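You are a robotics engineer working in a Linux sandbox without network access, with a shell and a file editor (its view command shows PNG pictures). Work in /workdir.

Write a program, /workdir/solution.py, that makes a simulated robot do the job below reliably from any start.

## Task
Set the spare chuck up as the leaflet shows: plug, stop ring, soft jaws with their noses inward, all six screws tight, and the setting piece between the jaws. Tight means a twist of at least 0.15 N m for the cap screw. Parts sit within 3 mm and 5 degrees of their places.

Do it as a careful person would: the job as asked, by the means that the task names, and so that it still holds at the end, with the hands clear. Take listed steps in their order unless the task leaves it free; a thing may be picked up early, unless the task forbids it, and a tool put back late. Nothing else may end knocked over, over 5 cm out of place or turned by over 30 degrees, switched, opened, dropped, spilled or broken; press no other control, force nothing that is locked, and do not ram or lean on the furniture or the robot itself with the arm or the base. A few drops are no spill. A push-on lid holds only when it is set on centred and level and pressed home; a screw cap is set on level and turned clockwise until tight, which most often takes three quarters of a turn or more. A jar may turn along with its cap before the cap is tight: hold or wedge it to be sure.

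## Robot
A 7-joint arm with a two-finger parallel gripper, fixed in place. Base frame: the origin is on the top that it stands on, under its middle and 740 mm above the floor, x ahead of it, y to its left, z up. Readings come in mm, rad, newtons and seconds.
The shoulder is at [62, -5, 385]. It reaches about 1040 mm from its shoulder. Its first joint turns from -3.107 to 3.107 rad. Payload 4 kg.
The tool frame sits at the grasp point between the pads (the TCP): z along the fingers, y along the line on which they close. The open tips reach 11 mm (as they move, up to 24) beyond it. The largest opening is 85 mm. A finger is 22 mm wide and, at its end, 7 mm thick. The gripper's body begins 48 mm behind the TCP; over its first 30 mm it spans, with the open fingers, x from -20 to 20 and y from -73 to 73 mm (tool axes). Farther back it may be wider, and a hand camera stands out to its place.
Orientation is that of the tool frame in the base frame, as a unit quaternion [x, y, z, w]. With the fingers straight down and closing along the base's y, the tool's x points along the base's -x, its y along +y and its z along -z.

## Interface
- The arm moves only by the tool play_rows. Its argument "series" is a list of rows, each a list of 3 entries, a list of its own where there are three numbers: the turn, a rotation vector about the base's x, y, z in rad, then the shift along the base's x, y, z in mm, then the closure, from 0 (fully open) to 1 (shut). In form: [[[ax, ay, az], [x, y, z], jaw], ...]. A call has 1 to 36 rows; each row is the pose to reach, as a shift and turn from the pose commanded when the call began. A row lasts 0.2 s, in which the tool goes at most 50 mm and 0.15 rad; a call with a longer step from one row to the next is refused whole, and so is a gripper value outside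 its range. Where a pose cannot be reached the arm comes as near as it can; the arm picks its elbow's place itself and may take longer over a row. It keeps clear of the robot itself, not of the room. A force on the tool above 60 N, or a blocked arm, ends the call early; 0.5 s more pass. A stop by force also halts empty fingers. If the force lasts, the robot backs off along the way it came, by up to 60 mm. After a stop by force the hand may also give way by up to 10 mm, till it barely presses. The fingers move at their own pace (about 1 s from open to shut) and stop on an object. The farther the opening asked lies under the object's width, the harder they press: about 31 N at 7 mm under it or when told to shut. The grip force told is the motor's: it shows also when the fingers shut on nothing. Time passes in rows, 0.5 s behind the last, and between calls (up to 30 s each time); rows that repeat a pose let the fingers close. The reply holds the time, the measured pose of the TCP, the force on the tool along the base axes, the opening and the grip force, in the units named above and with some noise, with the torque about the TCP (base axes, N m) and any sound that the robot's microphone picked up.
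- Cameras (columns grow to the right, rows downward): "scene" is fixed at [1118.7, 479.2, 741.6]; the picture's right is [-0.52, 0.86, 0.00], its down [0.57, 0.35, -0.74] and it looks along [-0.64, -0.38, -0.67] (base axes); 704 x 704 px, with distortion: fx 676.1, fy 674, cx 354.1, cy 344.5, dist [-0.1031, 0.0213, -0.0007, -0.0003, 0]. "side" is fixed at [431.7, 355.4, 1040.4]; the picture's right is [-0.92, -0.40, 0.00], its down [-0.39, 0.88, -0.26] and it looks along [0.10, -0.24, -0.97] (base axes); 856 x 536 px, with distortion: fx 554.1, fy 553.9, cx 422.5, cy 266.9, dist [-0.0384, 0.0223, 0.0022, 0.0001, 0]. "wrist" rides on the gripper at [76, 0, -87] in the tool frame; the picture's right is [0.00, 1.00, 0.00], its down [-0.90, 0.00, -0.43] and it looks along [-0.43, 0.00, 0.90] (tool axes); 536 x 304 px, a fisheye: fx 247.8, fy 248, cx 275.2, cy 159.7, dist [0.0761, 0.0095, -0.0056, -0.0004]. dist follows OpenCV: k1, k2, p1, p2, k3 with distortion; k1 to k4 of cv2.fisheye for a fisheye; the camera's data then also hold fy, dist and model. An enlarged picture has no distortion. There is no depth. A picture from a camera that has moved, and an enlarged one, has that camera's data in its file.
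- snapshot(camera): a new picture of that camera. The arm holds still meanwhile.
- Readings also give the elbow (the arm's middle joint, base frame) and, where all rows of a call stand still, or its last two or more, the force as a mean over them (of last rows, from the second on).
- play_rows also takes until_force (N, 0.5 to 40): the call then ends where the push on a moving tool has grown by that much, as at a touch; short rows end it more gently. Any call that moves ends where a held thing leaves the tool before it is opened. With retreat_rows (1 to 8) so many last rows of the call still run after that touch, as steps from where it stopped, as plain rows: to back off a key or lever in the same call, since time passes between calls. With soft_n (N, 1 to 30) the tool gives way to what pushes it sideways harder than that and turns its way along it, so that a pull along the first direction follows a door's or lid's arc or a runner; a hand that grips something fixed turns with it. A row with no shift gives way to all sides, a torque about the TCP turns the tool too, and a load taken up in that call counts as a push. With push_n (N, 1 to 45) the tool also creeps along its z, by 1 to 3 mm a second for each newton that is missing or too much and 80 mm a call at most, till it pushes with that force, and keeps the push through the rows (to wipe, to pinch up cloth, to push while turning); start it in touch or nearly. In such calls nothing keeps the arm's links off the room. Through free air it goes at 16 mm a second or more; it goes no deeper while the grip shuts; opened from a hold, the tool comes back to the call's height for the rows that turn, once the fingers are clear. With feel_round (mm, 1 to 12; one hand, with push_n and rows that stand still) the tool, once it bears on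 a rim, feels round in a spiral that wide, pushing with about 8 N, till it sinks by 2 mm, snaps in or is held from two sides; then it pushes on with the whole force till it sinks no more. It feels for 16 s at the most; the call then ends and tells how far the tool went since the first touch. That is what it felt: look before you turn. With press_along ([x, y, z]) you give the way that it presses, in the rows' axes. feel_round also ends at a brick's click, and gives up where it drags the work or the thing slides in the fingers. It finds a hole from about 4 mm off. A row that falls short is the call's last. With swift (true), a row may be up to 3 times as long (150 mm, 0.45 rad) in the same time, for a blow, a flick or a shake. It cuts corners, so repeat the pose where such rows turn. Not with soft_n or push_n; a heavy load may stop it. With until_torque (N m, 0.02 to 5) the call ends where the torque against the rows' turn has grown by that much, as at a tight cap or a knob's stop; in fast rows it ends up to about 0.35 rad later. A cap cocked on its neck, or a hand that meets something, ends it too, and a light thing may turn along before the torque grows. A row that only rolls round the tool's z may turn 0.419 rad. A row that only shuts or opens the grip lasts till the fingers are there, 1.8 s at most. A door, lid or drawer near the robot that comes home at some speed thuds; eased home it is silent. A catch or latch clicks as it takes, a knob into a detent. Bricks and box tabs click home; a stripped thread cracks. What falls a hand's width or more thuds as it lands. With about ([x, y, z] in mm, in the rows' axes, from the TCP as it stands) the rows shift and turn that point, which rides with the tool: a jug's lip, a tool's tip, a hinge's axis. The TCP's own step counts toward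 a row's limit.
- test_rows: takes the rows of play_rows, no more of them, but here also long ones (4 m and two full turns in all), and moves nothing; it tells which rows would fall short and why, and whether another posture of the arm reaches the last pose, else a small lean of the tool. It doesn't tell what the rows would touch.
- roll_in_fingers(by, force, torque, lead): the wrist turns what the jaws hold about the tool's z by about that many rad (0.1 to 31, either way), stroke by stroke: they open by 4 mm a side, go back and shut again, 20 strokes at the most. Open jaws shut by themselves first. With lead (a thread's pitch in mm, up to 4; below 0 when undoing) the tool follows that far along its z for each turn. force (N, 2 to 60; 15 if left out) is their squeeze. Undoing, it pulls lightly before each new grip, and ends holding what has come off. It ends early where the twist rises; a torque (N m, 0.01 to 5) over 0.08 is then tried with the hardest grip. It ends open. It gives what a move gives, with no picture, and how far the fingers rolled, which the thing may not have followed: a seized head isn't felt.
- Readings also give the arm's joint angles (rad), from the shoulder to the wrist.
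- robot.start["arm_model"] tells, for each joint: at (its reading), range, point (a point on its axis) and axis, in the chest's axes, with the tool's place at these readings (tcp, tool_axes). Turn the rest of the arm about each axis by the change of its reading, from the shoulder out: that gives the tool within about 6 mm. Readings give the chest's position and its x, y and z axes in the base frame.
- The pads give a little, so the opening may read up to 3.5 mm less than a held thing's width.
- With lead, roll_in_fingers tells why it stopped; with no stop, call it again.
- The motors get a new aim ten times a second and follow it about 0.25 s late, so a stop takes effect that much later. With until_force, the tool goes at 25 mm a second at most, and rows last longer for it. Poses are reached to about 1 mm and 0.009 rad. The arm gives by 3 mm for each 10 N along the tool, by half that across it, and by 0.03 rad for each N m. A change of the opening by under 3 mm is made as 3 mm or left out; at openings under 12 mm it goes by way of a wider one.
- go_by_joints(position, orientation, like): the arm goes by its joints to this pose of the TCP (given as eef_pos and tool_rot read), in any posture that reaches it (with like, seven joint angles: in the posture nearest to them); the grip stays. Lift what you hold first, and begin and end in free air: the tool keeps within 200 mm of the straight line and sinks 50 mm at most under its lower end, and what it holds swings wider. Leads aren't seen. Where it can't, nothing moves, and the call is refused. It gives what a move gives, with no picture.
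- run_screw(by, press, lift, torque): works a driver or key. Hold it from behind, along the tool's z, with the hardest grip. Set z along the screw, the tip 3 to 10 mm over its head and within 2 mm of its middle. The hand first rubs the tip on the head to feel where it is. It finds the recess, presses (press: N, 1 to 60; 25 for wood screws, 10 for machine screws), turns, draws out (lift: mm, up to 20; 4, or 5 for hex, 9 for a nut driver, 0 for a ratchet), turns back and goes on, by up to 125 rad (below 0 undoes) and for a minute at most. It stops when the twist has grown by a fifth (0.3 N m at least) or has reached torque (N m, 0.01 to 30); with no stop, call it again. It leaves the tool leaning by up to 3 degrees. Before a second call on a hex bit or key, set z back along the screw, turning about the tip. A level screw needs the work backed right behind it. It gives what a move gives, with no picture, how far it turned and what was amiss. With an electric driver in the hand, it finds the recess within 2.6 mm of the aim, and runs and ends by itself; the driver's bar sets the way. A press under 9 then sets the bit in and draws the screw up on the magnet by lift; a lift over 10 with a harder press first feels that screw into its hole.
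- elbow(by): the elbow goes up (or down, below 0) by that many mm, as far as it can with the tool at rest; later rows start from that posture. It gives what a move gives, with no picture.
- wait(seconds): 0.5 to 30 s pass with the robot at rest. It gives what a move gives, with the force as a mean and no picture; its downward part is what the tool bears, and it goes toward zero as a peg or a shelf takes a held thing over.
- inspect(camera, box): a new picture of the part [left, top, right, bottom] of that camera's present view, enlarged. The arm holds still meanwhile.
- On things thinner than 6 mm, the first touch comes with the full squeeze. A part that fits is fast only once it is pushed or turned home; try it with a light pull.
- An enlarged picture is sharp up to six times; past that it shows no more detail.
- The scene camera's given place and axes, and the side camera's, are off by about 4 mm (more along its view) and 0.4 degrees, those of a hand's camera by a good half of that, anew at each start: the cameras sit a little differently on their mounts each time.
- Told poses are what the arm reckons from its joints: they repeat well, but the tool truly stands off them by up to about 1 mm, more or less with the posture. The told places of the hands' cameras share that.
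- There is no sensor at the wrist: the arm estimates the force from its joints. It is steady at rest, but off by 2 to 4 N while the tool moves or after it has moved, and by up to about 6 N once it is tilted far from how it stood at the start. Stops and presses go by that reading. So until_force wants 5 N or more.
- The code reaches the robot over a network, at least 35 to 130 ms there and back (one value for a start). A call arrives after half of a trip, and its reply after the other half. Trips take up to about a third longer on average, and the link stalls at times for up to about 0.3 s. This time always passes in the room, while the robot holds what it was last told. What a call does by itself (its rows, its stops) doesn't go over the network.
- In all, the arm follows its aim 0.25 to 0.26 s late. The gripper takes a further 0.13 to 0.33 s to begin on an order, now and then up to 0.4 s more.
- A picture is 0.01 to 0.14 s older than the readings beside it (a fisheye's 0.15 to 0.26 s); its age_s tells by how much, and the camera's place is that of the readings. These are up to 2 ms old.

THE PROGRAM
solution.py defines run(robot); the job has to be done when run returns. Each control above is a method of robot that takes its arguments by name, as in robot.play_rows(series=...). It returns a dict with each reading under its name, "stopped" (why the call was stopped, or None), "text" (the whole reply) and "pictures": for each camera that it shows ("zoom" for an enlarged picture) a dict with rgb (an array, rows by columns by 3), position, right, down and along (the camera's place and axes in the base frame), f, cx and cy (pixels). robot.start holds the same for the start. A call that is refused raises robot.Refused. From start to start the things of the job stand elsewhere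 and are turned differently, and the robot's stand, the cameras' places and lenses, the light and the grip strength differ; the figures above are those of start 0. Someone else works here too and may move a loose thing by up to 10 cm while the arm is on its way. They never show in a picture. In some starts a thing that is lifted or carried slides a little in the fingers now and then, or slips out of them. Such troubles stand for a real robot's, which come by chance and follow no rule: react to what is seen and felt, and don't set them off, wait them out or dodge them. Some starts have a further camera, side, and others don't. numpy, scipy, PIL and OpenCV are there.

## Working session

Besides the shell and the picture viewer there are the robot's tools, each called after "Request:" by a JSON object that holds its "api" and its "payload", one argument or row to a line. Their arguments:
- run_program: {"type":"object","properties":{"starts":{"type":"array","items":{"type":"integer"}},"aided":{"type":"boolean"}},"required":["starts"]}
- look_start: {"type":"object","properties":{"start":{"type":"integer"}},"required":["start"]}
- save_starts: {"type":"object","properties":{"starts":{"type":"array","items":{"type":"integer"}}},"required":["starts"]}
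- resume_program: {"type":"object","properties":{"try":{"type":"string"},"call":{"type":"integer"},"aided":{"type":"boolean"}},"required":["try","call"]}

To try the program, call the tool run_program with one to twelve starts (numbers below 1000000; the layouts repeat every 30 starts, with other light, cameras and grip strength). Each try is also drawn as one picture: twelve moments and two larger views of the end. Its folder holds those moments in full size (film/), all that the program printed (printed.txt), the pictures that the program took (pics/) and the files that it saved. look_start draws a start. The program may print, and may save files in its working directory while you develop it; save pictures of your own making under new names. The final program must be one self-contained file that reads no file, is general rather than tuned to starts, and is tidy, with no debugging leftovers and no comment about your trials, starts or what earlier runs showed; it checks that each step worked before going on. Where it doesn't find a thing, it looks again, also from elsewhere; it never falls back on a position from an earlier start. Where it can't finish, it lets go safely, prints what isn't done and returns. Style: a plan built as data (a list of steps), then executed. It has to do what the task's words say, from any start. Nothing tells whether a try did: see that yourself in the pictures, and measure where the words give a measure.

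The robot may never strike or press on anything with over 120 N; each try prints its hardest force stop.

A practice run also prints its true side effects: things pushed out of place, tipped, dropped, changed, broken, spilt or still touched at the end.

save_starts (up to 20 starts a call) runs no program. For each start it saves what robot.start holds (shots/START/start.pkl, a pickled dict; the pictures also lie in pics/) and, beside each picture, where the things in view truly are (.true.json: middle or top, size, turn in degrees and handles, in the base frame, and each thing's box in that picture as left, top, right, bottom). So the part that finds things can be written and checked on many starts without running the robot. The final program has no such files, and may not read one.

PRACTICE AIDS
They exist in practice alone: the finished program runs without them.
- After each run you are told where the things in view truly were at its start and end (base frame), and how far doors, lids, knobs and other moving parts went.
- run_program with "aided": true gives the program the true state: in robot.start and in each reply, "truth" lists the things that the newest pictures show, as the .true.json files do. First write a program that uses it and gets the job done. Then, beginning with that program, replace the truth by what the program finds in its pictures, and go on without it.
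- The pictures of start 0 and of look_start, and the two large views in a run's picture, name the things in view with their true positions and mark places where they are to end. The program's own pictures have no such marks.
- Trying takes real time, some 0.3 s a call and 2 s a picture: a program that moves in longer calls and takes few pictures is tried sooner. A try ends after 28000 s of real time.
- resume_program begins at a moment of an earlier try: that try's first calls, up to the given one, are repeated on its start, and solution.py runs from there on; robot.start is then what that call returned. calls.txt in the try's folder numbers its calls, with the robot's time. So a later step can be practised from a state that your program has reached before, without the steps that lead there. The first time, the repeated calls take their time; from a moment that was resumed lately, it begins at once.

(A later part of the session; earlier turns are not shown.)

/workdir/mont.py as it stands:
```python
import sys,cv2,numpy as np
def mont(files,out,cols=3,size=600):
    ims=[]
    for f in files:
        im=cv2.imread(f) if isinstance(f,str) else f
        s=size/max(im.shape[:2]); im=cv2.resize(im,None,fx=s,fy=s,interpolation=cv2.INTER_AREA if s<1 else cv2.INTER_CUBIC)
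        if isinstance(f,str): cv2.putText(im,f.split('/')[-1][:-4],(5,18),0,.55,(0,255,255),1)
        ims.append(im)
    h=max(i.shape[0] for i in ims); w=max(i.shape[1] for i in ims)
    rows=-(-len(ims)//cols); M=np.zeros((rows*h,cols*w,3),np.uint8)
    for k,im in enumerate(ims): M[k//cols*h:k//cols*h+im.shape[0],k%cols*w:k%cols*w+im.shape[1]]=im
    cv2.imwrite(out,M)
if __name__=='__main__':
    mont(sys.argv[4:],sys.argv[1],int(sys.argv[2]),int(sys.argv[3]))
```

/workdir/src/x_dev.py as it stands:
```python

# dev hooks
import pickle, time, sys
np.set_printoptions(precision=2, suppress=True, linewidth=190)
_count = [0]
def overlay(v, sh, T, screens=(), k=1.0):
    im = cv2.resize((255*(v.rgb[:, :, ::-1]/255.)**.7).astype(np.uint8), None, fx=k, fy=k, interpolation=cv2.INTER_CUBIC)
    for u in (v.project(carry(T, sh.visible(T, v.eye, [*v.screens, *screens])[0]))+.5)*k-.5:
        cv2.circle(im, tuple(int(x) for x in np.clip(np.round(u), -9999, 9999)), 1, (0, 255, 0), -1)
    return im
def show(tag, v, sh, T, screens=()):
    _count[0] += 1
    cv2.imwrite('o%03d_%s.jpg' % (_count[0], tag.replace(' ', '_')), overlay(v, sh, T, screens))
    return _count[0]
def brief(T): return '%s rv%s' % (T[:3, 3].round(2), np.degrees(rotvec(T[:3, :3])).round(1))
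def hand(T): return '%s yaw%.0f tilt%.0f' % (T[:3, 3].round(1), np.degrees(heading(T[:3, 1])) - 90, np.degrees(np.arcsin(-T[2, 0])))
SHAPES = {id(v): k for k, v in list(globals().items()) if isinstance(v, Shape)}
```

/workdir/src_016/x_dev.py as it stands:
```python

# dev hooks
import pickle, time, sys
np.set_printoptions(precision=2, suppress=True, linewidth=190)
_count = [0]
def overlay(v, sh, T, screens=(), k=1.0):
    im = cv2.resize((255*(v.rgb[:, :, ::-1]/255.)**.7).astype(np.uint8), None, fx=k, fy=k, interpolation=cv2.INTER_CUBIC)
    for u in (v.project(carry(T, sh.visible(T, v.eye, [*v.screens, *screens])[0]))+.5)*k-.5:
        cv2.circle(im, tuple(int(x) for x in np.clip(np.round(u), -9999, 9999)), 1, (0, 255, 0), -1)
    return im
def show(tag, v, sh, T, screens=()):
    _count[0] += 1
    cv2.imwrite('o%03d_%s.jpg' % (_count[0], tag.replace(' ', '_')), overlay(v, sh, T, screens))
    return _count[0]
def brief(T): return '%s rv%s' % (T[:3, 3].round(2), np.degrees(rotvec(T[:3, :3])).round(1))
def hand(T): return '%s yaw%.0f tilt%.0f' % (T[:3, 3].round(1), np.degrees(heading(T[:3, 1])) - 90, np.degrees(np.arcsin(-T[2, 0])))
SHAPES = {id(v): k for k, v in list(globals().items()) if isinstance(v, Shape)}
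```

```bash
cd /workdir; cat hooks.py | head -150; cat ep.py; cat lib.py
```

```text
# dev run hooks
_calls = [0]; _fits = []; _job = [None]; _print = print
_log = open('log.txt', 'w', buffering=1)
def log(*a): _print(*a, file=_log)
def print(*a): log(*a); _print(' '.join(a)[:110])
_call = Arm.call
def call(self, control, aim, **a):
    r = _call(self, control, aim, **a); g = self.reading; _calls[0] += 1
    extra = [l[:60] for l in g['text'].split('\n') if any(w in l.lower() for w in ('sound', 'hear', 'thud', 'click', 'crack'))]
    log('    #%d t%.1f %s%s %s e%s F%s Mz%.2f w%.1f g%.0f q3,7%s %s %s' % (_calls[0], g['time_s'], control[:4], len(a.get('series', ())) or '', hand(self.tool), (self.tool - aim)[:3, 3].round(1), g['force'], g['moment'][2], g['grip_width'], g['gripper_force'], self.joints[[2, 6]].round(1), (r or '')[:70], extra or ''))
    return r
Arm.call = call
_view = Arm.view
def view(self, picture, camera):
    _calls[0] += picture is not self.cameras[camera]; v = _view(self, picture, camera); v.n = _calls[0]; return v
Arm.view = view
_renew = Arm.renew_pictures
def renew_pictures(self): _renew(self); _calls[0] += len(self.corrections)
Arm.renew_pictures = renew_pictures
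_named = {k: v for k, v in list(globals().items()) if isinstance(v, (Shape, Stance))}
_named.update({'%s%d' % (k, i): s for k in ('TOPPLED',) for i, s in enumerate(globals()[k])})
_ids = {id(v): k for k, v in _named.items()}
_classes = {k: v for k, v in list(globals().items()) if isinstance(v, type) and v.__module__ == __name__}
class _P(pickle.Pickler):
    def persistent_id(self, o):
        if type(o).__name__ == 'Robot': return 'robot'
        if isinstance(o, type) and _classes.get(o.__name__) is o: return 'class ' + o.__name__
        return _ids.get(id(o))
def record(tag, v, **k):
    a = _job[0].arm
    if hasattr(v, 'n'): _fits.append(dict(tag=tag, jpg=cv2.imencode('.png', v.rgb)[1], pose=v.pose, focal=v.focal, centre=v.centre, tool=a.tool, opening=a.opening, n=v.n, **k))
def keep(tag, v, sh, guess, fit, screens, note=''):
    n = show('%s_%s' % (tag, SHAPES.get(id(sh))), v, sh, fit[0], screens); a = _job[0].arm
    R = a.tool[:3, :3] if tag in ('check_hold', 'sight_key') else np.eye(3)
    log('  o%03d %s %s q%.2f at %s d%s dr%s %s' % (n, tag, SHAPES.get(id(sh)), fit[1], brief(fit[0]), R.T @ (carry(fit[0], sh.middle) - carry(guess, sh.middle)), np.degrees(R.T @ rotvec(fit[0][:3, :3] @ guess[:3, :3].T)).round(1), note))
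    record(tag, v, shape=SHAPES.get(id(sh)), guess=guess, fit=tuple(fit), bodies=[b.corners.astype(np.float32) for b in screens])
_refine = refine
def refine(view, shape, guess, *a, **k):
    fit = _refine(view, shape, guess, *a, **k); f = sys._getframe(1); who = f.f_code.co_name
    if who == 'examine': keep('examine6', view, shape, guess, fit, k.get('screens', ()))
    return fit
_bf = best_fit
def best_fit(fits):
    fit = _bf(fits); f = sys._getframe(1)
    if f.f_code.co_name == 'confirm': L = f.f_locals; keep('confirm', L['view'], L['shape'], L['place'], fit, L['bodies'], 'gap %.1f' % gap(fit.pose, L['place'])[0])
    return fit
_pin = pin_down
def pin_down(view, stance, guess, reach, screens=(), **k):
    fit = _pin(view, stance, guess, reach, screens, **k); who = sys._getframe(1).f_code.co_name
    if who != 'sightings': keep(who, view, stance.shape, guess @ stance.rest, fit, screens)
    return fit
def _wrapfit(fn):
    def f(view, s, bodies, *a):
        t = time.process_time(); r = fn(view, s, bodies, *a)
        keep(fn.__name__, view, s.stance.shape, s.pose, (r.pose, r.score), bodies, '%s<-%s %.2f cpu%.1f' % (_ids[id(r.stance)], _ids[id(s.stance)], s.score, time.process_time() - t)); _fits[-1]['stance'] = _ids[id(s.stance)]; return r
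    return f
level_fit, leaning_fit = _wrapfit(level_fit), _wrapfit(leaning_fit)
_ep = edge_peaks
def edge_peaks(view, stance, centre, reach, bodies):
    t = time.process_time(); r = _ep(view, stance, centre, reach, bodies)
    log('  peaks', _ids[id(stance)], 'cpu%.1f' % (time.process_time() - t), ['%s %.2f' % (anchor(p).round(), p.score) for p in sorted(r, key=lambda p: -p.score)[:4]])
    if stance is stances_of(stance.name)[0]:
        _count[0] += 1; cv2.imwrite('o%03d_overlook.jpg' % _count[0], view.rgb[..., ::-1]); record('overlook', view, shape=stance.name, point=centre, reach=reach, bodies=[b.corners.astype(np.float32) for b in bodies])
    return r
_fif = fit_in_fingers
def fit_in_fingers(view, shape, expected, tool):
    fit = _fif(view, shape, expected, tool); keep(sys._getframe(1).f_code.co_name, view, shape, expected, fit, ()); return fit
_cal = calibrate
def calibrate(*a):
    r = _cal(*a); log('  chuck', brief(r[0]), 'mount', brief(r[1]), 'q%.2f' % r[2]); return r
_scan = Bench.scan
def scan(self, view, stances, *a):
    t = time.process_time(); _scan(self, view, stances, *a)
    log('  scan %.1fs' % (time.process_time() - t), ['%s %s %.2f' % (_ids[id(s.stance)], s.pose[:2, 3].round(), s.score) for s in self.loose if s.stance is not SCREW_IN_BLOCK])
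Bench.scan = scan
_ph = Handler.plan_hold
def plan_hold(self, s, seat, failed):
    t = time.process_time(); r = _ph(self, s, seat, failed)
    log('  plan', _ids[id(s.stance)], r and ('w%.0f %s -> %s %s drop%d' % (r[1].width, hand(r[0] @ r[1].tool), _ids[id(r[2].stance)], r[2].place[:3, 3].round(), r[2].drop)), 'cpu%.1f' % (time.process_time() - t)); return r
Handler.plan_hold = plan_hold
_cp = choose_push
def choose_push(*a):
    t = time.process_time(); r = _cp(*a); log('  push', r and (hand(r[0]), r[1][:3, 3].round()), 'cpu%.1f' % (time.process_time() - t)); return r
_lk = Job.lower_key
def lower_key(self, point, yaw, passing, hover, depth):
    d = _lk(self, point, yaw, passing, hover, depth); log('  %s %s yaw %.0f height %.1f' % ('touch_off' if hover == 22 else 'tap', point, np.degrees(yaw), d)); return d
Job.lower_key = lower_key
_sk = Job.stow_key
def stow_key(self, seat):
    log('  regrip z%.1f' % self.load.hold.tool[2, 3]); _sk(self, seat)
Job.stow_key = stow_key
_swing = Arm.swing_to; _rng = [None]; _drop = [None]
def swing_to(self, goal, joints, *a):
    job = _job[0]
    if _drop[0] is not None and job.load:
        length = gap(self.aim, goal)[0]
        if length > _drop[0]:
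            q = self.joints + (joints - self.joints) * _drop[0] / length; _drop[0] = None
            _swing(self, self.linkage.forward(q), q); log('  DEV DROP at', job.held[:3, 3].round()); self.grip(job.load.hold.width + 8); self.grip(0); return 'dev drop'
        _drop[0] -= length
    return _swing(self, goal, joints, *a)
Arm.swing_to = swing_to
_take = Handler.take
def take(self, s, hold):
    _take(self, s, hold); name = s.stance.name; D = globals().get('DROPS', {})
    if _rng[0] is None: _rng[0] = np.random.default_rng(int(self.arm.cameras['scene']['rgb'].sum()) + globals().get('SEED', 0))
    _drop[0] = _rng[0].uniform(0, globals().get('DROP_SPAN', 330)) if not s.fallen and _rng[0].random() < D.get(name, 0) else None
Handler.take = take
def logged(step):
    def action(job, *a):
        _job[0] = job; log('== %s  (call %d, t %.0f, wall %.0f)' % (step.what, _calls[0], job.arm.reading['time_s'], time.time() - _t0))
        with open('state%03d.pkl' % _calls[0], 'wb') as f: _P(f).dump((step.what, job))
        step.action(job, *a)
    return step._replace(action=action)
_t0 = time.time()
if 'SKIP' in globals(): PLAN = [s for s in PLAN if not any(w in s.what for w in SKIP)]
PLAN = [logged(s) for s in PLAN]
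_run = run
def run(robot):
    global PLAN, Job
    if globals().get('NOSIDE'): robot.start['pictures'].pop('side', None)
    if 'RESUME' in globals():
        class U(pickle.Unpickler):
            def persistent_load(self, k): return robot if k == 'robot' else _classes[k[6:]] if k.startswith('class ') else _named[k]
        what, job = U(open('/workdir/runs/%s/state%03d.pkl' % RESUME, 'rb')).load(); _calls[0] = RESUME[1]
        PLAN = PLAN[[s.what for s in PLAN].index(what):]; Job = lambda robot: job
    try: _run(robot)
    finally: pickle.dump(_fits, open('fits.pkl', 'wb')); log('wall', time.time() - _t0, 'cpu', time.process_time())
import sys,re
# ep.py run 'step text' [first] [count] : condensed log
run,what=sys.argv[1:3]; first=int(sys.argv[3]) if len(sys.argv)>3 else 0; n=int(sys.argv[4]) if len(sys.argv)>4 else 40
out=[];on=False
for l in open('/workdir/runs/%s/log.txt'%run):
    l=re.sub(r'\s+',' ',l).strip().replace('[ ','[').replace(' ]',']')
    if l.startswith('=='): on=what in l
    if not on: continue
    if l.startswith('#'):
        if 'stopped' in l or 'left the' in l or 'blocked' in l or 'dev drop' in l: out.append(re.sub(r' e\[.*?\]| Mz\S+| q3,7\[.*?\]| t\d+\.\d','',l)[:110])
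        continue
    if l.startswith('peaks'):
        out.append(re.sub(r"[\[\]',]|\.(?=[ \]])| cpu\S+",'',l)[:90]); continue
    l=re.sub(r' rv\[.*?\]| dr\[.*?\]| d\[.*?\]|(?<=\d\.\d)\d(?=[ \]])(?![^\[]*\[)' if 0 else r' rv\[.*?\]| dr\[.*?\]| d\[.*?\]','',l)
    out.append(l[:150])
print('\n'.join(out[first:first+n])); print('(%d lines)'%len(out))
import pickle,glob,json,sys
sys.path.insert(0,"/workdir")
exec(''.join(open(f).read() for f in sorted(glob.glob('/workdir/src/[a-w]_*.py'))+['/workdir/src/x_dev.py']))
from mont import mont
STARTS=list(range(18))+[48]+list(range(19,30))
def load(s):
    st=pickle.load(open(f'/workdir/shots/{s}/start.pkl','rb')); T={}
    for f in glob.glob(f'/workdir/shots/{s}/pics/*.true.json'):
        for t in json.load(open(f))['things']: T[(t['name'],tuple(t['centre']))]=t
    return st,list(T.values())
def fits(pattern, tag=None, shape=None):
    for f in sorted(glob.glob('/workdir/runs/%s/fits.pkl' % pattern)):
        for r in pickle.load(open(f,'rb')):
            if (tag and r['tag']!=tag) or (shape and r['shape']!=shape): continue
            v=View.__new__(View); v.rgb=cv2.imdecode(r['jpg'],1); v.pose=r['pose']; v.focal=r['focal']; v.centre=r['centre']; v.size=np.array(v.rgb.shape[1::-1])
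            v.tones=cv2.GaussianBlur(16*np.sqrt(v.rgb.astype(np.float32)),(0,0),0.9); v.tool=r['tool']; v.screens=hand_screens(r['opening'],r['tool']); r['run']=f.split('/')[-2]
            yield v,r
_named = {k: v for k, v in list(globals().items()) if isinstance(v, (Shape, Stance))}
_named.update({'TOPPLED%d' % i: s for i, s in enumerate(TOPPLED)})
_ids = {id(v): k for k, v in _named.items()}
def state(run, n=None):
    class U(pickle.Unpickler):
        def persistent_load(self, k): return None if k == 'robot' else globals()[k[6:]] if k.startswith('class ') else _named[k]
    f = sorted(glob.glob('/workdir/runs/%s/state*.pkl' % run))[-1] if n is None else '/workdir/runs/%s/state%03d.pkl' % (run, n)
    return U(open(f, 'rb')).load()[1]
```

```bash
cd /workdir; python3 ep.py 034_start200 'put in screw 6' 0 70 | cut -c1-220
```

```text
== put in screw 6 (call 222, t 384, wall 551)
plan TOPPLED9 None cpu0.1
push ('[275. 158.9 26.7] yaw-150 tilt-0', array([297., 171., 27.])) cpu6.1
#226 play9 [274.7 159.3 38.2] yaw-150 tilt0 F[-0.1, 0.1, 0.2] w0.0 g30 stopped in row 9: the force on the tool
o065 search SCREW q0.17 at [275.94 98.49 6.03]
o066 search SCREW q0.19 at [274.06 135.95 6.06]
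o067 search SCREW q0.18 at [306.01 99.52 6.07]
o068 search SCREW q0.16 at [309.19 132.46 6.03]
o069 search SCREW q0.23 at [340.18 99.36 5.99]
o070 search SCREW q0.28 at [340.44 134.98 5.99]
peaks TOPPLED9 313 158 7 0.60 258 116 27 0.22 357 119 27 0.22 422 88 17 0.21
peaks TOPPLED11 318 163 30 0.47 359 124 49 0.25 361 126 49 0.18 422 83 40 0.13
peaks TOPPLED12 313 160 26 0.38 361 124 46 0.25 427 88 36 0.19 263 150 26 0.13
o072 level_fit SCREW q0.69 at [286.95 170.89 3.87] TOPPLED9<-TOPPLED9 0.60 cpu0.4
o073 leaning_fit SCREW q0.80 at [287.57 170.59 3.54] TOPPLED9<-TOPPLED9 0.60 cpu0.1
plan TOPPLED9 None cpu0.1
push ('[275.2 159. 26.7] yaw-150 tilt-0', array([297., 172., 27.])) cpu5.6
#240 play9 [275.5 159.6 37.7] yaw-150 tilt0 F[-0.6, -0.1, 0.1] w0.0 g30 stopped in row 9: the force on the too
o074 search SCREW q0.15 at [275.61 97.33 6.02]
o075 search SCREW q0.14 at [276.17 131.85 6.06]
o076 search SCREW q0.17 at [307.46 99.17 6.01]
o077 search SCREW q0.22 at [308.98 133. 6.02]
o078 search SCREW q0.25 at [340.68 98.17 6.01]
o079 search SCREW q0.25 at [340.71 134.9 5.99]
peaks TOPPLED9 313 158 7 0.59 423 87 17 0.24 358 116 27 0.23 254 147 7 0.22
peaks TOPPLED11 319 163 30 0.48 360 124 49 0.25 360 126 49 0.24 425 87 40 0.13
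peaks TOPPLED12 313 160 26 0.35 361 124 46 0.26 428 89 36 0.19 265 150 26 0.13
o081 level_fit SCREW q0.71 at [286.91 170.8 3.87] TOPPLED9<-TOPPLED9 0.59 cpu0.3
o082 leaning_fit SCREW q0.80 at [287.53 170.5 3.56] TOPPLED9<-TOPPLED9 0.59 cpu0.1
o083 level_fit SCREW q0.28 at [334.4 136.3 23.87] TOPPLED9<-TOPPLED12 0.26 cpu0.3
o084 leaning_fit SCREW q0.36 at [360.15 119.42 33.26] TOPPLED9<-TOPPLED12 0.26 cpu0.9
o085 level_fit SCREW q0.00 at [252.51 113.53 3.87] TOPPLED9<-TOPPLED9 0.22 cpu0.3
o086 leaning_fit SCREW q0.28 at [285.73 138.89 45.87] TOPPLED9<-TOPPLED9 0.22 cpu0.8
o087 level_fit SCREW q0.00 at [329.23 138.12 3.87] TOPPLED9<-TOPPLED9 0.20 cpu0.3
o088 leaning_fit SCREW q0.37 at [330.96 144.21 28.25] TOPPLED9<-TOPPLED9 0.20 cpu0.9
o089 level_fit SCREW q0.47 at [428.24 90.19 10.] TOPPLED11<-TOPPLED9 0.24 cpu0.3
o090 leaning_fit SCREW q0.49 at [428.33 90.64 10.17] TOPPLED11<-TOPPLED9 0.24 cpu1.0
o091 level_fit SCREW q0.29 at [254.4 147.87 23.87] TOPPLED9<-TOPPLED9 0.19 cpu0.3
o092 leaning_fit SCREW q0.33 at [253.51 145.75 22.45] TOPPLED9<-TOPPLED9 0.19 cpu0.9
o093 level_fit SCREW q0.00 at [304.1 101.9 3.87] TOPPLED9<-TOPPLED9 0.20 cpu0.3
o094 leaning_fit SCREW q0.30 at [342.58 108.98 47.82] TOPPLED12<-TOPPLED9 0.20 cpu1.0
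plan TOPPLED9 None cpu0.1
push ('[274.6 159. 26.8] yaw-150 tilt-0', array([296., 172., 27.])) cpu4.4
#260 play9 [274.4 159.6 37.8] yaw-150 tilt-0 F[-1.2, -0.3, 0.1] w0.0 g30 stopped in row 9: the force on the to
o095 search SCREW q0.17 at [274.93 97.71 6.01]
o096 search SCREW q0.17 at [276.75 135.6 6.01]
o097 search SCREW q0.17 at [308.3 99.27 6.]
o098 search SCREW q0.23 at [309.11 134.18 6.02]
o099 search SCREW q0.15 at [340.42 98.94 6.]
o100 search SCREW q0.28 at [342.43 135.04 6.01]
peaks TOPPLED9 313 158 7 0.62 357 119 27 0.25 424 88 17 0.22 354 147 7 0.22
peaks TOPPLED11 318 163 30 0.47 359 124 49 0.25 360 126 49 0.20 422 84 40 0.14
peaks TOPPLED12 313 160 26 0.37 360 124 46 0.26 427 88 36 0.20 362 126 46 0.19
o102 level_fit SCREW q0.70 at [286.88 170.74 3.87] TOPPLED9<-TOPPLED9 0.62 cpu0.3
o103 leaning_fit SCREW q0.84 at [287.51 170.44 3.53] TOPPLED9<-TOPPLED9 0.62 cpu0.1
plan TOPPLED9 None cpu0.1
o104 search SCREW q0.23 at [277.04 97.4 6.02]
o105 search SCREW q0.24 at [278.33 133.32 6.01]
o106 search SCREW q0.25 at [309.27 97.83 6.01]
o107 search SCREW q0.23 at [309.14 133.66 6.]
o108 search SCREW q0.28 at [336.7 101.91 6.01]
o109 search SCREW q0.27 at [340.65 132.54 6.]
peaks TOPPLED9 316 159 22 0.52 472 35 77 0.28 475 34 77 0.24 353 77 7 0.24
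peaks TOPPLED11 319 160 34 0.57 430 86 40 0.24 436 6 40 0.14 352 -40 30 0.14
peaks TOPPLED12 319 162 34 0.35 433 84 36 0.19 352 -59 26 0.18 436 9 36 0.15
o111 level_fit SCREW q0.00 at [301.86 101.18 3.87] TOPPLED9<-TOPPLED9 0.24 cpu0.3
o112 leaning_fit SCREW q0.32 at [332.12 110.18 23.68] TOPPLED9<-TOPPLED9 0.24 cpu1.0
o113 level_fit SCREW q0.00 at [330.48 93.27 3.87] TOPPLED9<-TOPPLED9 0.24 cpu0.3
o114 leaning_fit SCREW q0.42 at [359.95 110.3 23.56] TOPPLED9<-TOPPLED9 0.24 cpu1.0
o115 level_fit SCREW q0.30 at [254.01 147.58 23.87] TOPPLED9<-TOPPLED9 0.21 cpu0.3
(1478 lines)
```

```bash
cd /workdir/runs/034_start200; ls o06[4-9]* o07[1-3]*; grep -n "#22[3-9] " log.txt | cut -c1-200; python3 /workdir/mont.py /workdir/tmp/m.jpg 3 500 o071_overlook.jpg o073*.jpg o069*.jpg; grep -n "measure_holder" log.txt | cut -c1-150
```

```text
o064_confirm_SCREW.jpg
o065_search_SCREW.jpg
o066_search_SCREW.jpg
o067_search_SCREW.jpg
o068_search_SCREW.jpg
o069_search_SCREW.jpg
o071_overlook.jpg
o072_level_fit_SCREW.jpg
o073_leaning_fit_SCREW.jpg
294:    #223 t391.6 play1 [519.2 -56.2 179. ] yaw-179 tilt-0 e[-0.5 -0.1  0.1] F[-2.1, -1.4, -1.0] Mz-0.15 w0.0 g29 q3,7[-0.   0.1]  
295:    #224 t394.3 go_b [275.2 158.7 124.5] yaw-150 tilt0 e[ 0.2 -0.2  0.3] F[-0.5, 0.3, -0.9] Mz0.10 w0.0 g29 q3,7[-0.  -0.1]  
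296:    #225 t395.4 play3 [274.7 158.9  71.7] yaw-150 tilt0 e[-0.3 -0.  -0. ] F[-1.7, 0.0, 0.0] Mz0.11 w0.0 g30 q3,7[ 0.  -0.1]  
297:    #226 t397.7 play9 [274.7 159.3  38.2] yaw-150 tilt0 e[-0.3  0.4 11.5] F[-0.1, 0.1, 0.2] Mz0.12 w0.0 g30 q3,7[ 0.  -0.1] stopped in row 9: the force on the tool changed by as much as was aske 
298:    #227 t398.7 play2 [275.3 159.   83.5] yaw-150 tilt-0 e[0.3 0.1 0.3] F[-1.2, -0.4, -1.1] Mz-0.09 w0.0 g29 q3,7[-0.  -0.1]  
299:    #228 t400.3 go_b [326.5 166.6 175.5] yaw-150 tilt-10 e[ 0.1 -0.3  0.5] F[-0.9, 1.3, -0.7] Mz-0.06 w0.0 g30 q3,7[-0.  -0.1]  
300:    #229 t402.2 play1 [326.6 166.8 175.2] yaw-150 tilt-10 e[ 0.2 -0.1  0.2] F[-0.8, 1.4, -0.6] Mz-0.06 w85.1 g0 q3,7[-0.  -0.1]  
33:  o020 measure_holder BLOCK q0.98 at [304.46 114.67  -0.  ] rv[-0.   0.   0.3] d[-2.62  1.48  0.  ] dr[0.  0.  0.1] 
37:  o021 measure_holder KEY_STAND q0.99 at [319.55 -50.14   0.  ] rv[ 0.  -0.   0.4] d[0.49 1.06 0.  ] dr[0. 0. 0.] 
```

View /workdir/tmp/m.jpg

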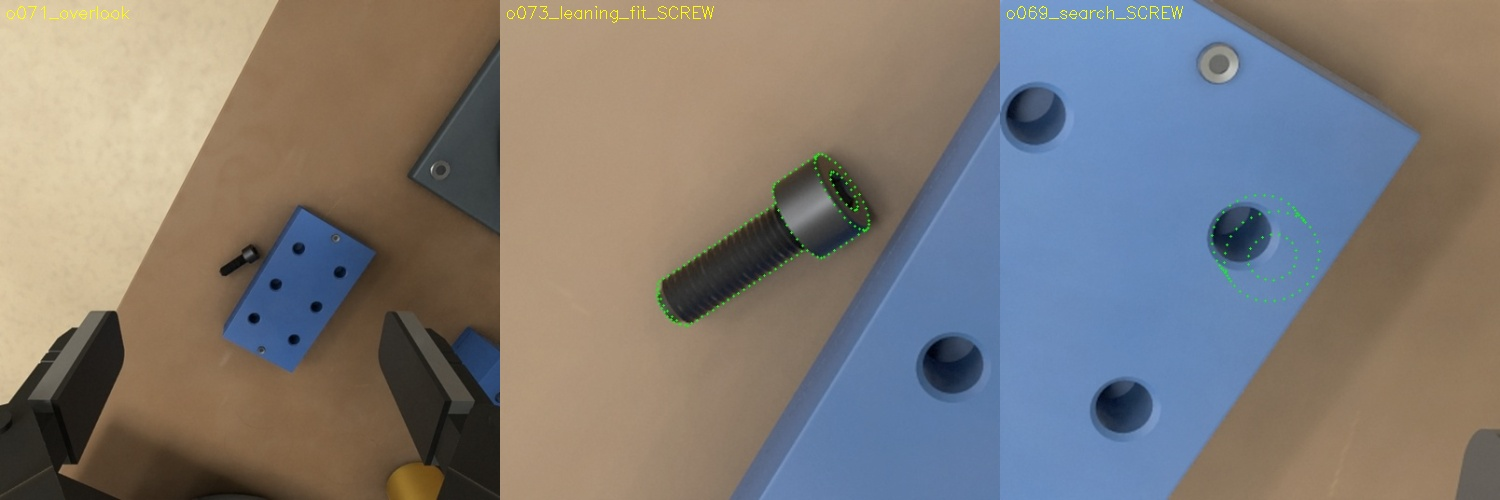

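```bash
cd /workdir; python3 ep.py 034_start217 'put in screw 3' 0 75 | cut -c1-170
```

```text
== put in screw 3 (call 147, t 279, wall 416)
plan SCREW_IN_BLOCK w13 [217.9 212.8 54.9] yaw-135 tilt0 -> SCREW_IN_BLOCK [401. 278. 78.] drop7 cpu0.2
o043 examine SCREW q0.78 at [217.3 213.03 6.]
plan SCREW_IN_BLOCK w13 [217.3 213. 54.9] yaw-137 tilt-0 -> SCREW_IN_BLOCK [401. 278. 78.] drop7 cpu0.3
#157 go_b [385.8 270.1 176.5] yaw-135 tilt0 F[0.0, -1.5, 2.1] w0.0 g18 the held thing left the tool; the comma
Trying to put in screw 3: the screw slipped out of the fingers.
== put in screw 3 (call 159, t 300, wall 434)
peaks TOPPLED9 395 285 114 0.59 375 270 114 0.48 372 270 114 0.44 461 356 118 0.38
peaks TOPPLED11 223 262 49 0.47 247 238 49 0.45 440 178 40 0.29 253 223 30 0.29
peaks TOPPLED12 223 260 46 0.51 247 238 46 0.45 237 207 26 0.33 458 387 36 0.28
o045 level_fit SCREW q0.57 at [372.65 267.77 110.87] TOPPLED9<-TOPPLED9 0.59 cpu0.4
o046 leaning_fit SCREW q0.67 at [372.69 267.51 110.72] TOPPLED9<-TOPPLED9 0.59 cpu1.6
o047 level_fit SCREW q0.55 at [397.38 288.89 110.87] TOPPLED9<-TOPPLED9 0.48 cpu0.5
o048 leaning_fit SCREW q0.65 at [397.31 288.99 113.09] TOPPLED9<-TOPPLED9 0.48 cpu1.7
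o049 level_fit SCREW q0.00 at [399.02 281.76 73.87] TOPPLED9<-TOPPLED9 0.33 cpu0.4
o050 leaning_fit SCREW q0.35 at [396.01 284.72 110.5] TOPPLED9<-TOPPLED9 0.33 cpu1.5
o051 level_fit SCREW q0.33 at [447.81 264.83 89.87] TOPPLED9<-TOPPLED9 0.33 cpu0.4
o052 leaning_fit SCREW q0.30 at [467.56 295.34 89.76] TOPPLED9<-TOPPLED9 0.33 cpu1.8
o053 level_fit SCREW q0.00 at [249.18 260.98 3.87] TOPPLED9<-TOPPLED9 0.36 cpu0.4
o054 leaning_fit SCREW q0.36 at [277.31 236.19 50.79] TOPPLED12<-TOPPLED9 0.36 cpu1.6
o055 level_fit SCREW q0.00 at [213.97 184.85 3.87] TOPPLED9<-TOPPLED9 0.36 cpu0.4
o056 leaning_fit SCREW q0.34 at [221.82 191.13 9.2] TOPPLED9<-TOPPLED9 0.36 cpu1.9
o057 level_fit SCREW q0.00 at [467.72 313.39 73.87] TOPPLED9<-TOPPLED9 0.30 cpu0.4
o058 leaning_fit SCREW q0.30 at [459.22 310.52 105.15] TOPPLED9<-TOPPLED9 0.30 cpu1.6
plan TOPPLED9 w13 [400.5 291.7 134.9] yaw-139 tilt38 -> TOPPLED11 [545. 445. 0.] drop0 cpu0.6
o059 examine SCREW q0.55 at [370.09 266.56 110.87]
o060 level_fit SCREW q0.55 at [371.04 265.62 110.87] TOPPLED9<-TOPPLED9 1.57 cpu0.5
o061 leaning_fit SCREW q0.82 at [376.72 271.29 110.37] TOPPLED9<-TOPPLED9 1.57 cpu0.2
plan TOPPLED9 w13 [403.8 294.6 138.7] yaw-139 tilt38 -> TOPPLED11 [545. 445. 0.] drop0 cpu0.4
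Trying to put in screw 3: the fingers did not get hold of the screw.
== put in screw 3 (call 176, t 340, wall 503)
peaks TOPPLED9 388 283 114 0.59 383 269 114 0.45 240 236 46 0.41 248 223 7 0.40
peaks TOPPLED11 247 239 49 0.44 253 225 30 0.31 458 387 40 0.22 440 179 40 0.22
peaks TOPPLED12 247 238 46 0.51 250 220 26 0.33 504 212 36 0.27 456 386 36 0.25
o063 level_fit SCREW q0.53 at [376.1 257.57 110.87] TOPPLED9<-TOPPLED9 0.59 cpu0.5
o064 leaning_fit SCREW q0.73 at [376. 257.88 110.44] TOPPLED9<-TOPPLED9 0.59 cpu1.7
o065 level_fit SCREW q0.00 at [397.49 279.83 73.87] TOPPLED9<-TOPPLED9 0.35 cpu0.3
o066 leaning_fit SCREW q0.36 at [399.25 279.32 136.29] TOPPLED12<-TOPPLED9 0.35 cpu1.7
o067 level_fit SCREW q0.00 at [461.09 343.96 82.87] TOPPLED9<-TOPPLED9 0.37 cpu0.4
o068 leaning_fit SCREW q0.27 at [457.22 320.24 140.06] TOPPLED12<-TOPPLED9 0.37 cpu1.6
o069 level_fit SCREW q0.47 at [392.34 286.11 110.87] TOPPLED9<-TOPPLED9 0.34 cpu0.3
o070 leaning_fit SCREW q0.51 at [403.31 279.33 111.13] TOPPLED9<-TOPPLED9 0.34 cpu1.5
o071 level_fit SCREW q0.00 at [480.03 278.09 73.87] TOPPLED9<-TOPPLED9 0.33 cpu0.3
o072 leaning_fit SCREW q0.40 at [472.59 282.61 102.03] TOPPLED9<-TOPPLED9 0.33 cpu1.7
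o073 level_fit SCREW q0.00 at [230.51 243.94 3.87] TOPPLED9<-TOPPLED9 0.40 cpu0.4
o074 leaning_fit SCREW q0.51 at [243.85 246.14 41.31] TOPPLED9<-TOPPLED9 0.40 cpu1.5
o075 level_fit SCREW q0.55 at [435.45 386.99 13.87] TOPPLED9<-TOPPLED9 0.33 cpu0.3
o076 leaning_fit SCREW q0.65 at [435.63 386.77 13.91] TOPPLED9<-TOPPLED9 0.33 cpu1.3
plan TOPPLED9 None cpu0.3
plan SCREW_IN_BLOCK w13 [192.4 238.2 54.9] yaw-120 tilt0 -> SCREW_IN_BLOCK [401. 278. 78.] drop7 cpu0.3
o077 examine SCREW q0.76 at [192.12 238.53 6.]
plan SCREW_IN_BLOCK w13 [192.1 238.5 54.9] yaw-115 tilt-0 -> SCREW_IN_BLOCK [401. 278. 78.] drop7 cpu0.3
o078 check_hold SCREW q0.80 at [400.42 277.19 120.14]
#201 play9 [401. 278.5 143.8] yaw-135 tilt-0 F[0.2, 0.3, 2.9] w12.7 g23 stopped in row 9: the force on the too
o079 check_hold SCREW q0.79 at [400.64 277.23 119.47]
#205 play9 [400.2 277.7 144.] yaw-135 tilt-0 F[0.6, 0.1, 1.4] w12.7 g23 stopped in row 9: the force on the too
o080 check_hold SCREW q0.79 at [399.73 276.35 119.27]
#209 play9 [401.3 278.9 144.1] yaw-135 tilt-0 F[-0.5, -0.8, 2.3] w12.7 g23 stopped in row 8: the force on the 
o081 check_hold SCREW q0.83 at [400.97 277.6 119.19]
#213 play9 [402.1 277.7 143.6] yaw-135 tilt-1 F[1.6, -0.5, 2.7] w12.7 g23 stopped in row 9: the force on the t
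o082 check_hold SCREW q0.85 at [401.04 276.59 119.19]
#217 play9 [400.8 278.7 143.9] yaw-135 tilt-1 F[-0.8, -1.1, 2.1] w12.7 g23 stopped in row 9: the force on the 
o083 check_hold SCREW q0.86 at [399.63 278.21 120.35]
#221 play9 [400. 276.8 143.7] yaw-135 tilt-1 F[0.6, -0.9, 1.2] w12.7 g23 stopped in row 9: the force on the to
o084 check_hold SCREW q0.80 at [399.83 277.11 120.77]
#225 play9 [402.3 279. 146.8] yaw-135 tilt-2 F[0.9, -0.5, 0.2] w12.7 g23 stopped in row 8: the force on the to
Trying to put in screw 3: the screw does not go into its place.
== put in screw 3 (call 226, t 421, wall 619)
o085 check_hold SCREW q0.73 at [398.97 276.22 120.63]
#231 play9 [400.2 276.5 144.7] yaw-135 tilt-6 F[-0.1, -0.9, 3.8] w12.7 g22 stopped in row 9: the force on the 
o086 check_hold SCREW q0.73 at [400.58 277.88 120.25]
#235 play9 [399.3 275.7 144.6] yaw-135 tilt-6 F[0.6, 0.2, 2.5] w12.7 g23 stopped in row 8: the force on the to
o087 check_hold SCREW q0.71 at [400.06 276.97 119.99]
#239 play9 [401. 277.2 144.6] yaw-135 tilt-6 F[0.2, -1.3, 2.0] w12.7 g23 stopped in row 8: the force on the to
o088 check_hold SCREW q0.68 at [400.87 276.97 120.27]
(158 lines)
```

```bash
cd /workdir; python3 ep.py 034_start221 'tighten screw 1' 0 60 | cut -c1-170; sed -n 1,75p src/d_arm.py
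```

```text
== tighten screw 1 (call 256, t 471, wall 580)
#257 go_b [418.7 64.3 160.9] yaw-165 tilt0 F[-0.2, -0.2, -0.9] w0.0 g16 the held thing left the tool; the comm
Trying to tighten screw 1: the key slipped out of the fingers.
== tighten screw 1 (call 259, t 481, wall 586)
peaks TOPPLED10 
peaks TOPPLED13 260 16 11 0.18 277 24 11 0.18
o064 level_fit KEY q0.00 at [161.63 13.79 3.69] TOPPLED10<-TOPPLED13 0.18 cpu0.5
o065 leaning_fit KEY q0.21 at [194.44 19.53 59.32] TOPPLED10<-TOPPLED13 0.18 cpu5.0
o066 level_fit KEY q0.00 at [156.22 29.26 3.69] TOPPLED10<-TOPPLED13 0.18 cpu0.5
o067 leaning_fit KEY q0.21 at [193.87 31.28 55.25] TOPPLED10<-TOPPLED13 0.18 cpu5.8
o068 search KEY q0.09 at [319.86 -43.35 6.]
peaks TOPPLED10 209 -14 9 0.68 227 -20 9 0.34 209 -26 9 0.34 173 -11 9 0.28
peaks TOPPLED13 225 -30 11 0.42 249 10 11 0.41 227 -30 11 0.41 207 -13 11 0.40
o070 level_fit KEY q0.67 at [185.41 -116.32 3.7] TOPPLED10<-TOPPLED10 0.68 cpu0.6
o071 leaning_fit KEY q0.67 at [186.61 -116.91 8.38] TOPPLED10<-TOPPLED10 0.68 cpu5.7
o072 level_fit KEY q0.30 at [223.52 -29.38 116.] TOPPLED13<-TOPPLED13 0.42 cpu0.5
o073 leaning_fit KEY q0.85 at [187.42 -116.96 11.95] TOPPLED13<-TOPPLED13 0.42 cpu5.6
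plan TOPPLED13 None cpu0.4
push ('[172.3 12.6 28.6] yaw-160 tilt36', array([181., -11., 29.])) cpu0.8
peaks TOPPLED10 205 -29 9 0.64 205 -23 9 0.37 259 61 49 0.34 229 -26 9 0.33
peaks TOPPLED13 203 -42 11 0.50 228 -38 11 0.50 252 11 11 0.26 205 -22 11 0.15
o075 level_fit KEY q0.85 at [225.87 -133.56 3.69] TOPPLED10<-TOPPLED10 0.64 cpu0.5
plan TOPPLED10 None cpu18.1
push ('[266.4 -120.1 28.9] yaw-220 tilt18', array([247., -104., 29.])) cpu0.9
peaks TOPPLED10 207 -32 9 0.59 255 79 9 0.38 231 -26 9 0.34 204 -23 9 0.33
peaks TOPPLED13 206 -43 11 0.35 239 12 11 0.34 204 -21 11 0.29 226 -28 11 0.23
o077 level_fit KEY q0.66 at [224.66 -134.07 3.69] TOPPLED10<-TOPPLED10 0.59 cpu0.4
o078 leaning_fit KEY q0.74 at [225.8 -134.16 10.37] TOPPLED10<-TOPPLED10 0.59 cpu4.6
o079 level_fit KEY q0.21 at [220.83 -29.02 116.] TOPPLED13<-TOPPLED10 0.34 cpu0.4
o080 leaning_fit KEY q0.35 at [229.41 -31.76 119.43] TOPPLED13<-TOPPLED10 0.34 cpu4.9
o081 level_fit KEY q0.00 at [362.77 84.12 3.69] TOPPLED10<-TOPPLED10 0.38 cpu0.5
o082 leaning_fit KEY q0.47 at [344.99 70.51 42.74] TOPPLED10<-TOPPLED10 0.38 cpu5.0
o083 level_fit KEY q0.00 at [250.48 115.22 3.69] TOPPLED10<-TOPPLED13 0.34 cpu0.4
o084 leaning_fit KEY q0.19 at [242.74 105.44 39.62] TOPPLED10<-TOPPLED13 0.34 cpu5.1
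o085 level_fit KEY q0.24 at [180.69 -33.93 116.] TOPPLED13<-TOPPLED10 0.21 cpu0.5
o086 leaning_fit KEY q0.44 at [180.17 -31.33 118.66] TOPPLED13<-TOPPLED10 0.21 cpu5.2
plan TOPPLED10 None cpu17.0
push ('[265. -120.7 28.9] yaw-220 tilt18', array([246., -105., 29.])) cpu0.8
peaks TOPPLED10 206 -30 9 0.70 206 -24 9 0.34 233 -27 9 0.31 239 -24 9 0.28
peaks TOPPLED13 238 11 11 0.35 205 -22 11 0.31 176 -35 11 0.30 169 -37 11 0.24
o088 level_fit KEY q0.43 at [204.74 -32.36 116.] TOPPLED13<-TOPPLED10 0.70 cpu0.5
o089 leaning_fit KEY q0.54 at [224.09 -134.24 14.57] TOPPLED10<-TOPPLED10 0.70 cpu5.2
o090 level_fit KEY q0.00 at [250.32 114.5 3.69] TOPPLED10<-TOPPLED13 0.35 cpu0.4
o091 leaning_fit KEY q0.29 at [193.79 10.77 153.7] TOPPLED13<-TOPPLED13 0.35 cpu5.2
o092 level_fit KEY q0.30 at [170.18 68.09 3.69] TOPPLED10<-TOPPLED13 0.30 cpu0.5
o093 leaning_fit KEY q0.44 at [178.47 -32.36 118.1] TOPPLED13<-TOPPLED13 0.30 cpu5.3
o094 level_fit KEY q0.16 at [223.1 -32.21 116.] TOPPLED13<-TOPPLED10 0.31 cpu0.4
o095 leaning_fit KEY q0.34 at [254.7 -42.27 117.92] TOPPLED13<-TOPPLED10 0.31 cpu4.7
o096 level_fit KEY q0.00 at [362.68 83.41 3.69] TOPPLED10<-TOPPLED13 0.15 cpu0.5
o097 leaning_fit KEY q0.46 at [214.54 32.91 143.26] TOPPLED13<-TOPPLED13 0.15 cpu5.7
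plan TOPPLED10 w6 [214.5 -61.3 35.7] yaw-260 tilt15 -> TOPPLED10 [770. 40. 4.] drop0 cpu0.5
o098 examine KEY q0.42 at [230.54 -147.29 11.37]
o099 level_fit KEY q0.54 at [170.49 69.24 3.69] TOPPLED10<-TOPPLED10 1.54 cpu1.2
o100 leaning_fit KEY q0.48 at [224.87 -134.16 18.61] TOPPLED10<-TOPPLED10 1.54 cpu5.7
plan TOPPLED10 w76 [190.8 -35.7 20.] yaw-259 tilt38 -> KEY_IN_STAND [320. -50. 6.] drop0 cpu0.1
o101 examine KEY q0.27 at [180.16 71.76 3.69]
o102 level_fit KEY q0.48 at [223.3 -134.18 3.69] TOPPLED10<-TOPPLED10 1.54 cpu0.5
o103 leaning_fit KEY q0.61 at [225.49 -133.77 4.62] TOPPLED10<-TOPPLED10 1.54 cpu5.5
plan TOPPLED10 None cpu17.9
o104 search KEY q0.19 at [322.2 -50.95 6.]
(858 lines)

# ---------------------------------------------------------------- the arm

FINGERS_DOWN = np.diag([-1.0, 1.0, -1.0])
POLE, POLE_GAP = np.array([-50, 165, 0]), 130.0    # the pole on the robot's stand, and how far the links keep from its axis
ROBOT_STAND = [box((-112, -127, 66), (112, 217, 102)), lathe((112, 0), (112, 70), sides=16),
               lathe((52, 100), (52, 440), sides=12) + (60, 0, 0), lathe((55, 100), (55, 1200), sides=12) + POLE]


def tip_reach(opening):
    """How far the finger tips stand beyond the TCP; they swing on links of 57 mm."""
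    return np.sqrt(57.15 ** 2 - (opening / 2 - 5) ** 2) - 32.7


def hand_axes(yaw, tilt=0.0):
    """Fingers down and the camera looking along yaw; a tilt leans the fingers to the camera's side."""
    return rot(yaw * Z) @ FINGERS_DOWN @ rot(tilt * Y)


def skin(low, high, spacing):
    """Points on the faces of a box."""
    ticks = [np.linspace(a, b, int(np.ceil(abs(b - a) / spacing)) + 1) for a, b in zip(low, high)]
    points = np.array(list(itertools.product(*ticks)))
    return points[((points == low) | (points == high)).any(axis=1)]


HAND_BODY = np.vstack([skin((-20, -73, -80), (20, 73, -48), 16), skin((-44, -24, -115), (-20, 24, -70), 14),
                       skin((64, -15, -120), (100, 15, -82), 13), skin((30, -48, -175), (74, 48, -140), 16),
                       lathe(*[(41, z) for z in range(-92, -210, -14)], sides=16),
                       lathe(*[(52, z) for z in range(-210, -340, -30)], sides=12)])
PAD = np.vstack([skin((-11, 0, -18), (11, 7, 0), 5.5), skin((-12, 0, -38), (12, 12, -22), 8)])
KNUCKLE = skin((-19, 2, -62), (19, 31, -41), 12)


def hand_points(opening):
    """Points all over the hand, in the tool frame."""
    finger = np.vstack([PAD, KNUCKLE]) + (0, opening / 2, tip_reach(opening))
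    return np.vstack([finger, finger * (1, -1, 1), HAND_BODY])


def hand_screens(opening, tool):
    """The fingers and the palm as bodies that hide things from a camera."""
    finger = np.vstack([box((-11.5, 0.1, -38), (11.5, 7.5, 0.5)), box((-13, 3, -50), (13, 14, -30))]) + (0, opening / 2, tip_reach(opening))
    return [Solid(carry(tool, corners)) for corners in (finger, finger * (1, -1, 1), box((-20, -73, -110), (20, 73, -48)))]


class Linkage:
    """The arm as shoulder, elbow and wrist, for planning."""

    def __init__(self, start):
        model = start["arm_model"]
        points = np.array(model["point"])
        self.shoulder = start["chest position"] + points[0] * (1, 1, 0) + points[1] * Z
        self.upper, self.fore, self.hand = (np.linalg.norm(b - a) for a, b in
                                            ((points[1], points[3]), (points[3], points[5]), (points[5], model["tcp"])))
        self.low, self.high = np.array(model["range"]).T

    def links(self, joints):
        """The elbow and the wrist, from the shoulder, and the forearm's axes."""
        upper = Rotation.from_euler("ZY", joints[:2]).as_matrix()
        fore = upper @ Rotation.from_euler("ZY", (-joints[2], joints[3])).as_matrix()
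        return self.upper * upper[:, 2], self.upper * upper[:, 2] + self.fore * fore[:, 2], fore

    def forward(self, joints):
        _, wrist, fore = self.links(joints)
        hand = fore @ Rotation.from_euler("ZYZ", (-joints[4], joints[5], np.pi - joints[6])).as_matrix()
        return pose(self.shoulder + wrist + self.hand * hand[:, 2], hand)

    def pole_gap(self, elbow, wrist):
        shares = np.arange(1, 9)[:, None] / 8
        links = self.shoulder + np.vstack([shares * elbow, elbow + shares * (wrist - elbow)])
        return np.linalg.norm((links - POLE)[:, :2], axis=1).min()

    def follow(self, joints, tool):
        """The joint angles nearest to these that give the pose."""
```

```bash
cd /workdir/runs; A=034_start217; B=034_start221; python3 /workdir/mont.py /workdir/tmp/m.jpg 4 420 $A/o044*.jpg $A/o046*.jpg $A/o061*.jpg $A/o064*.jpg $A/o076*.jpg $A/o078*.jpg $B/o069*.jpg $B/o073*.jpg $B/o074*.jpg $B/o075*.jpg $B/o078*.jpg $B/o089*.jpg
```

```text
(no output)
```

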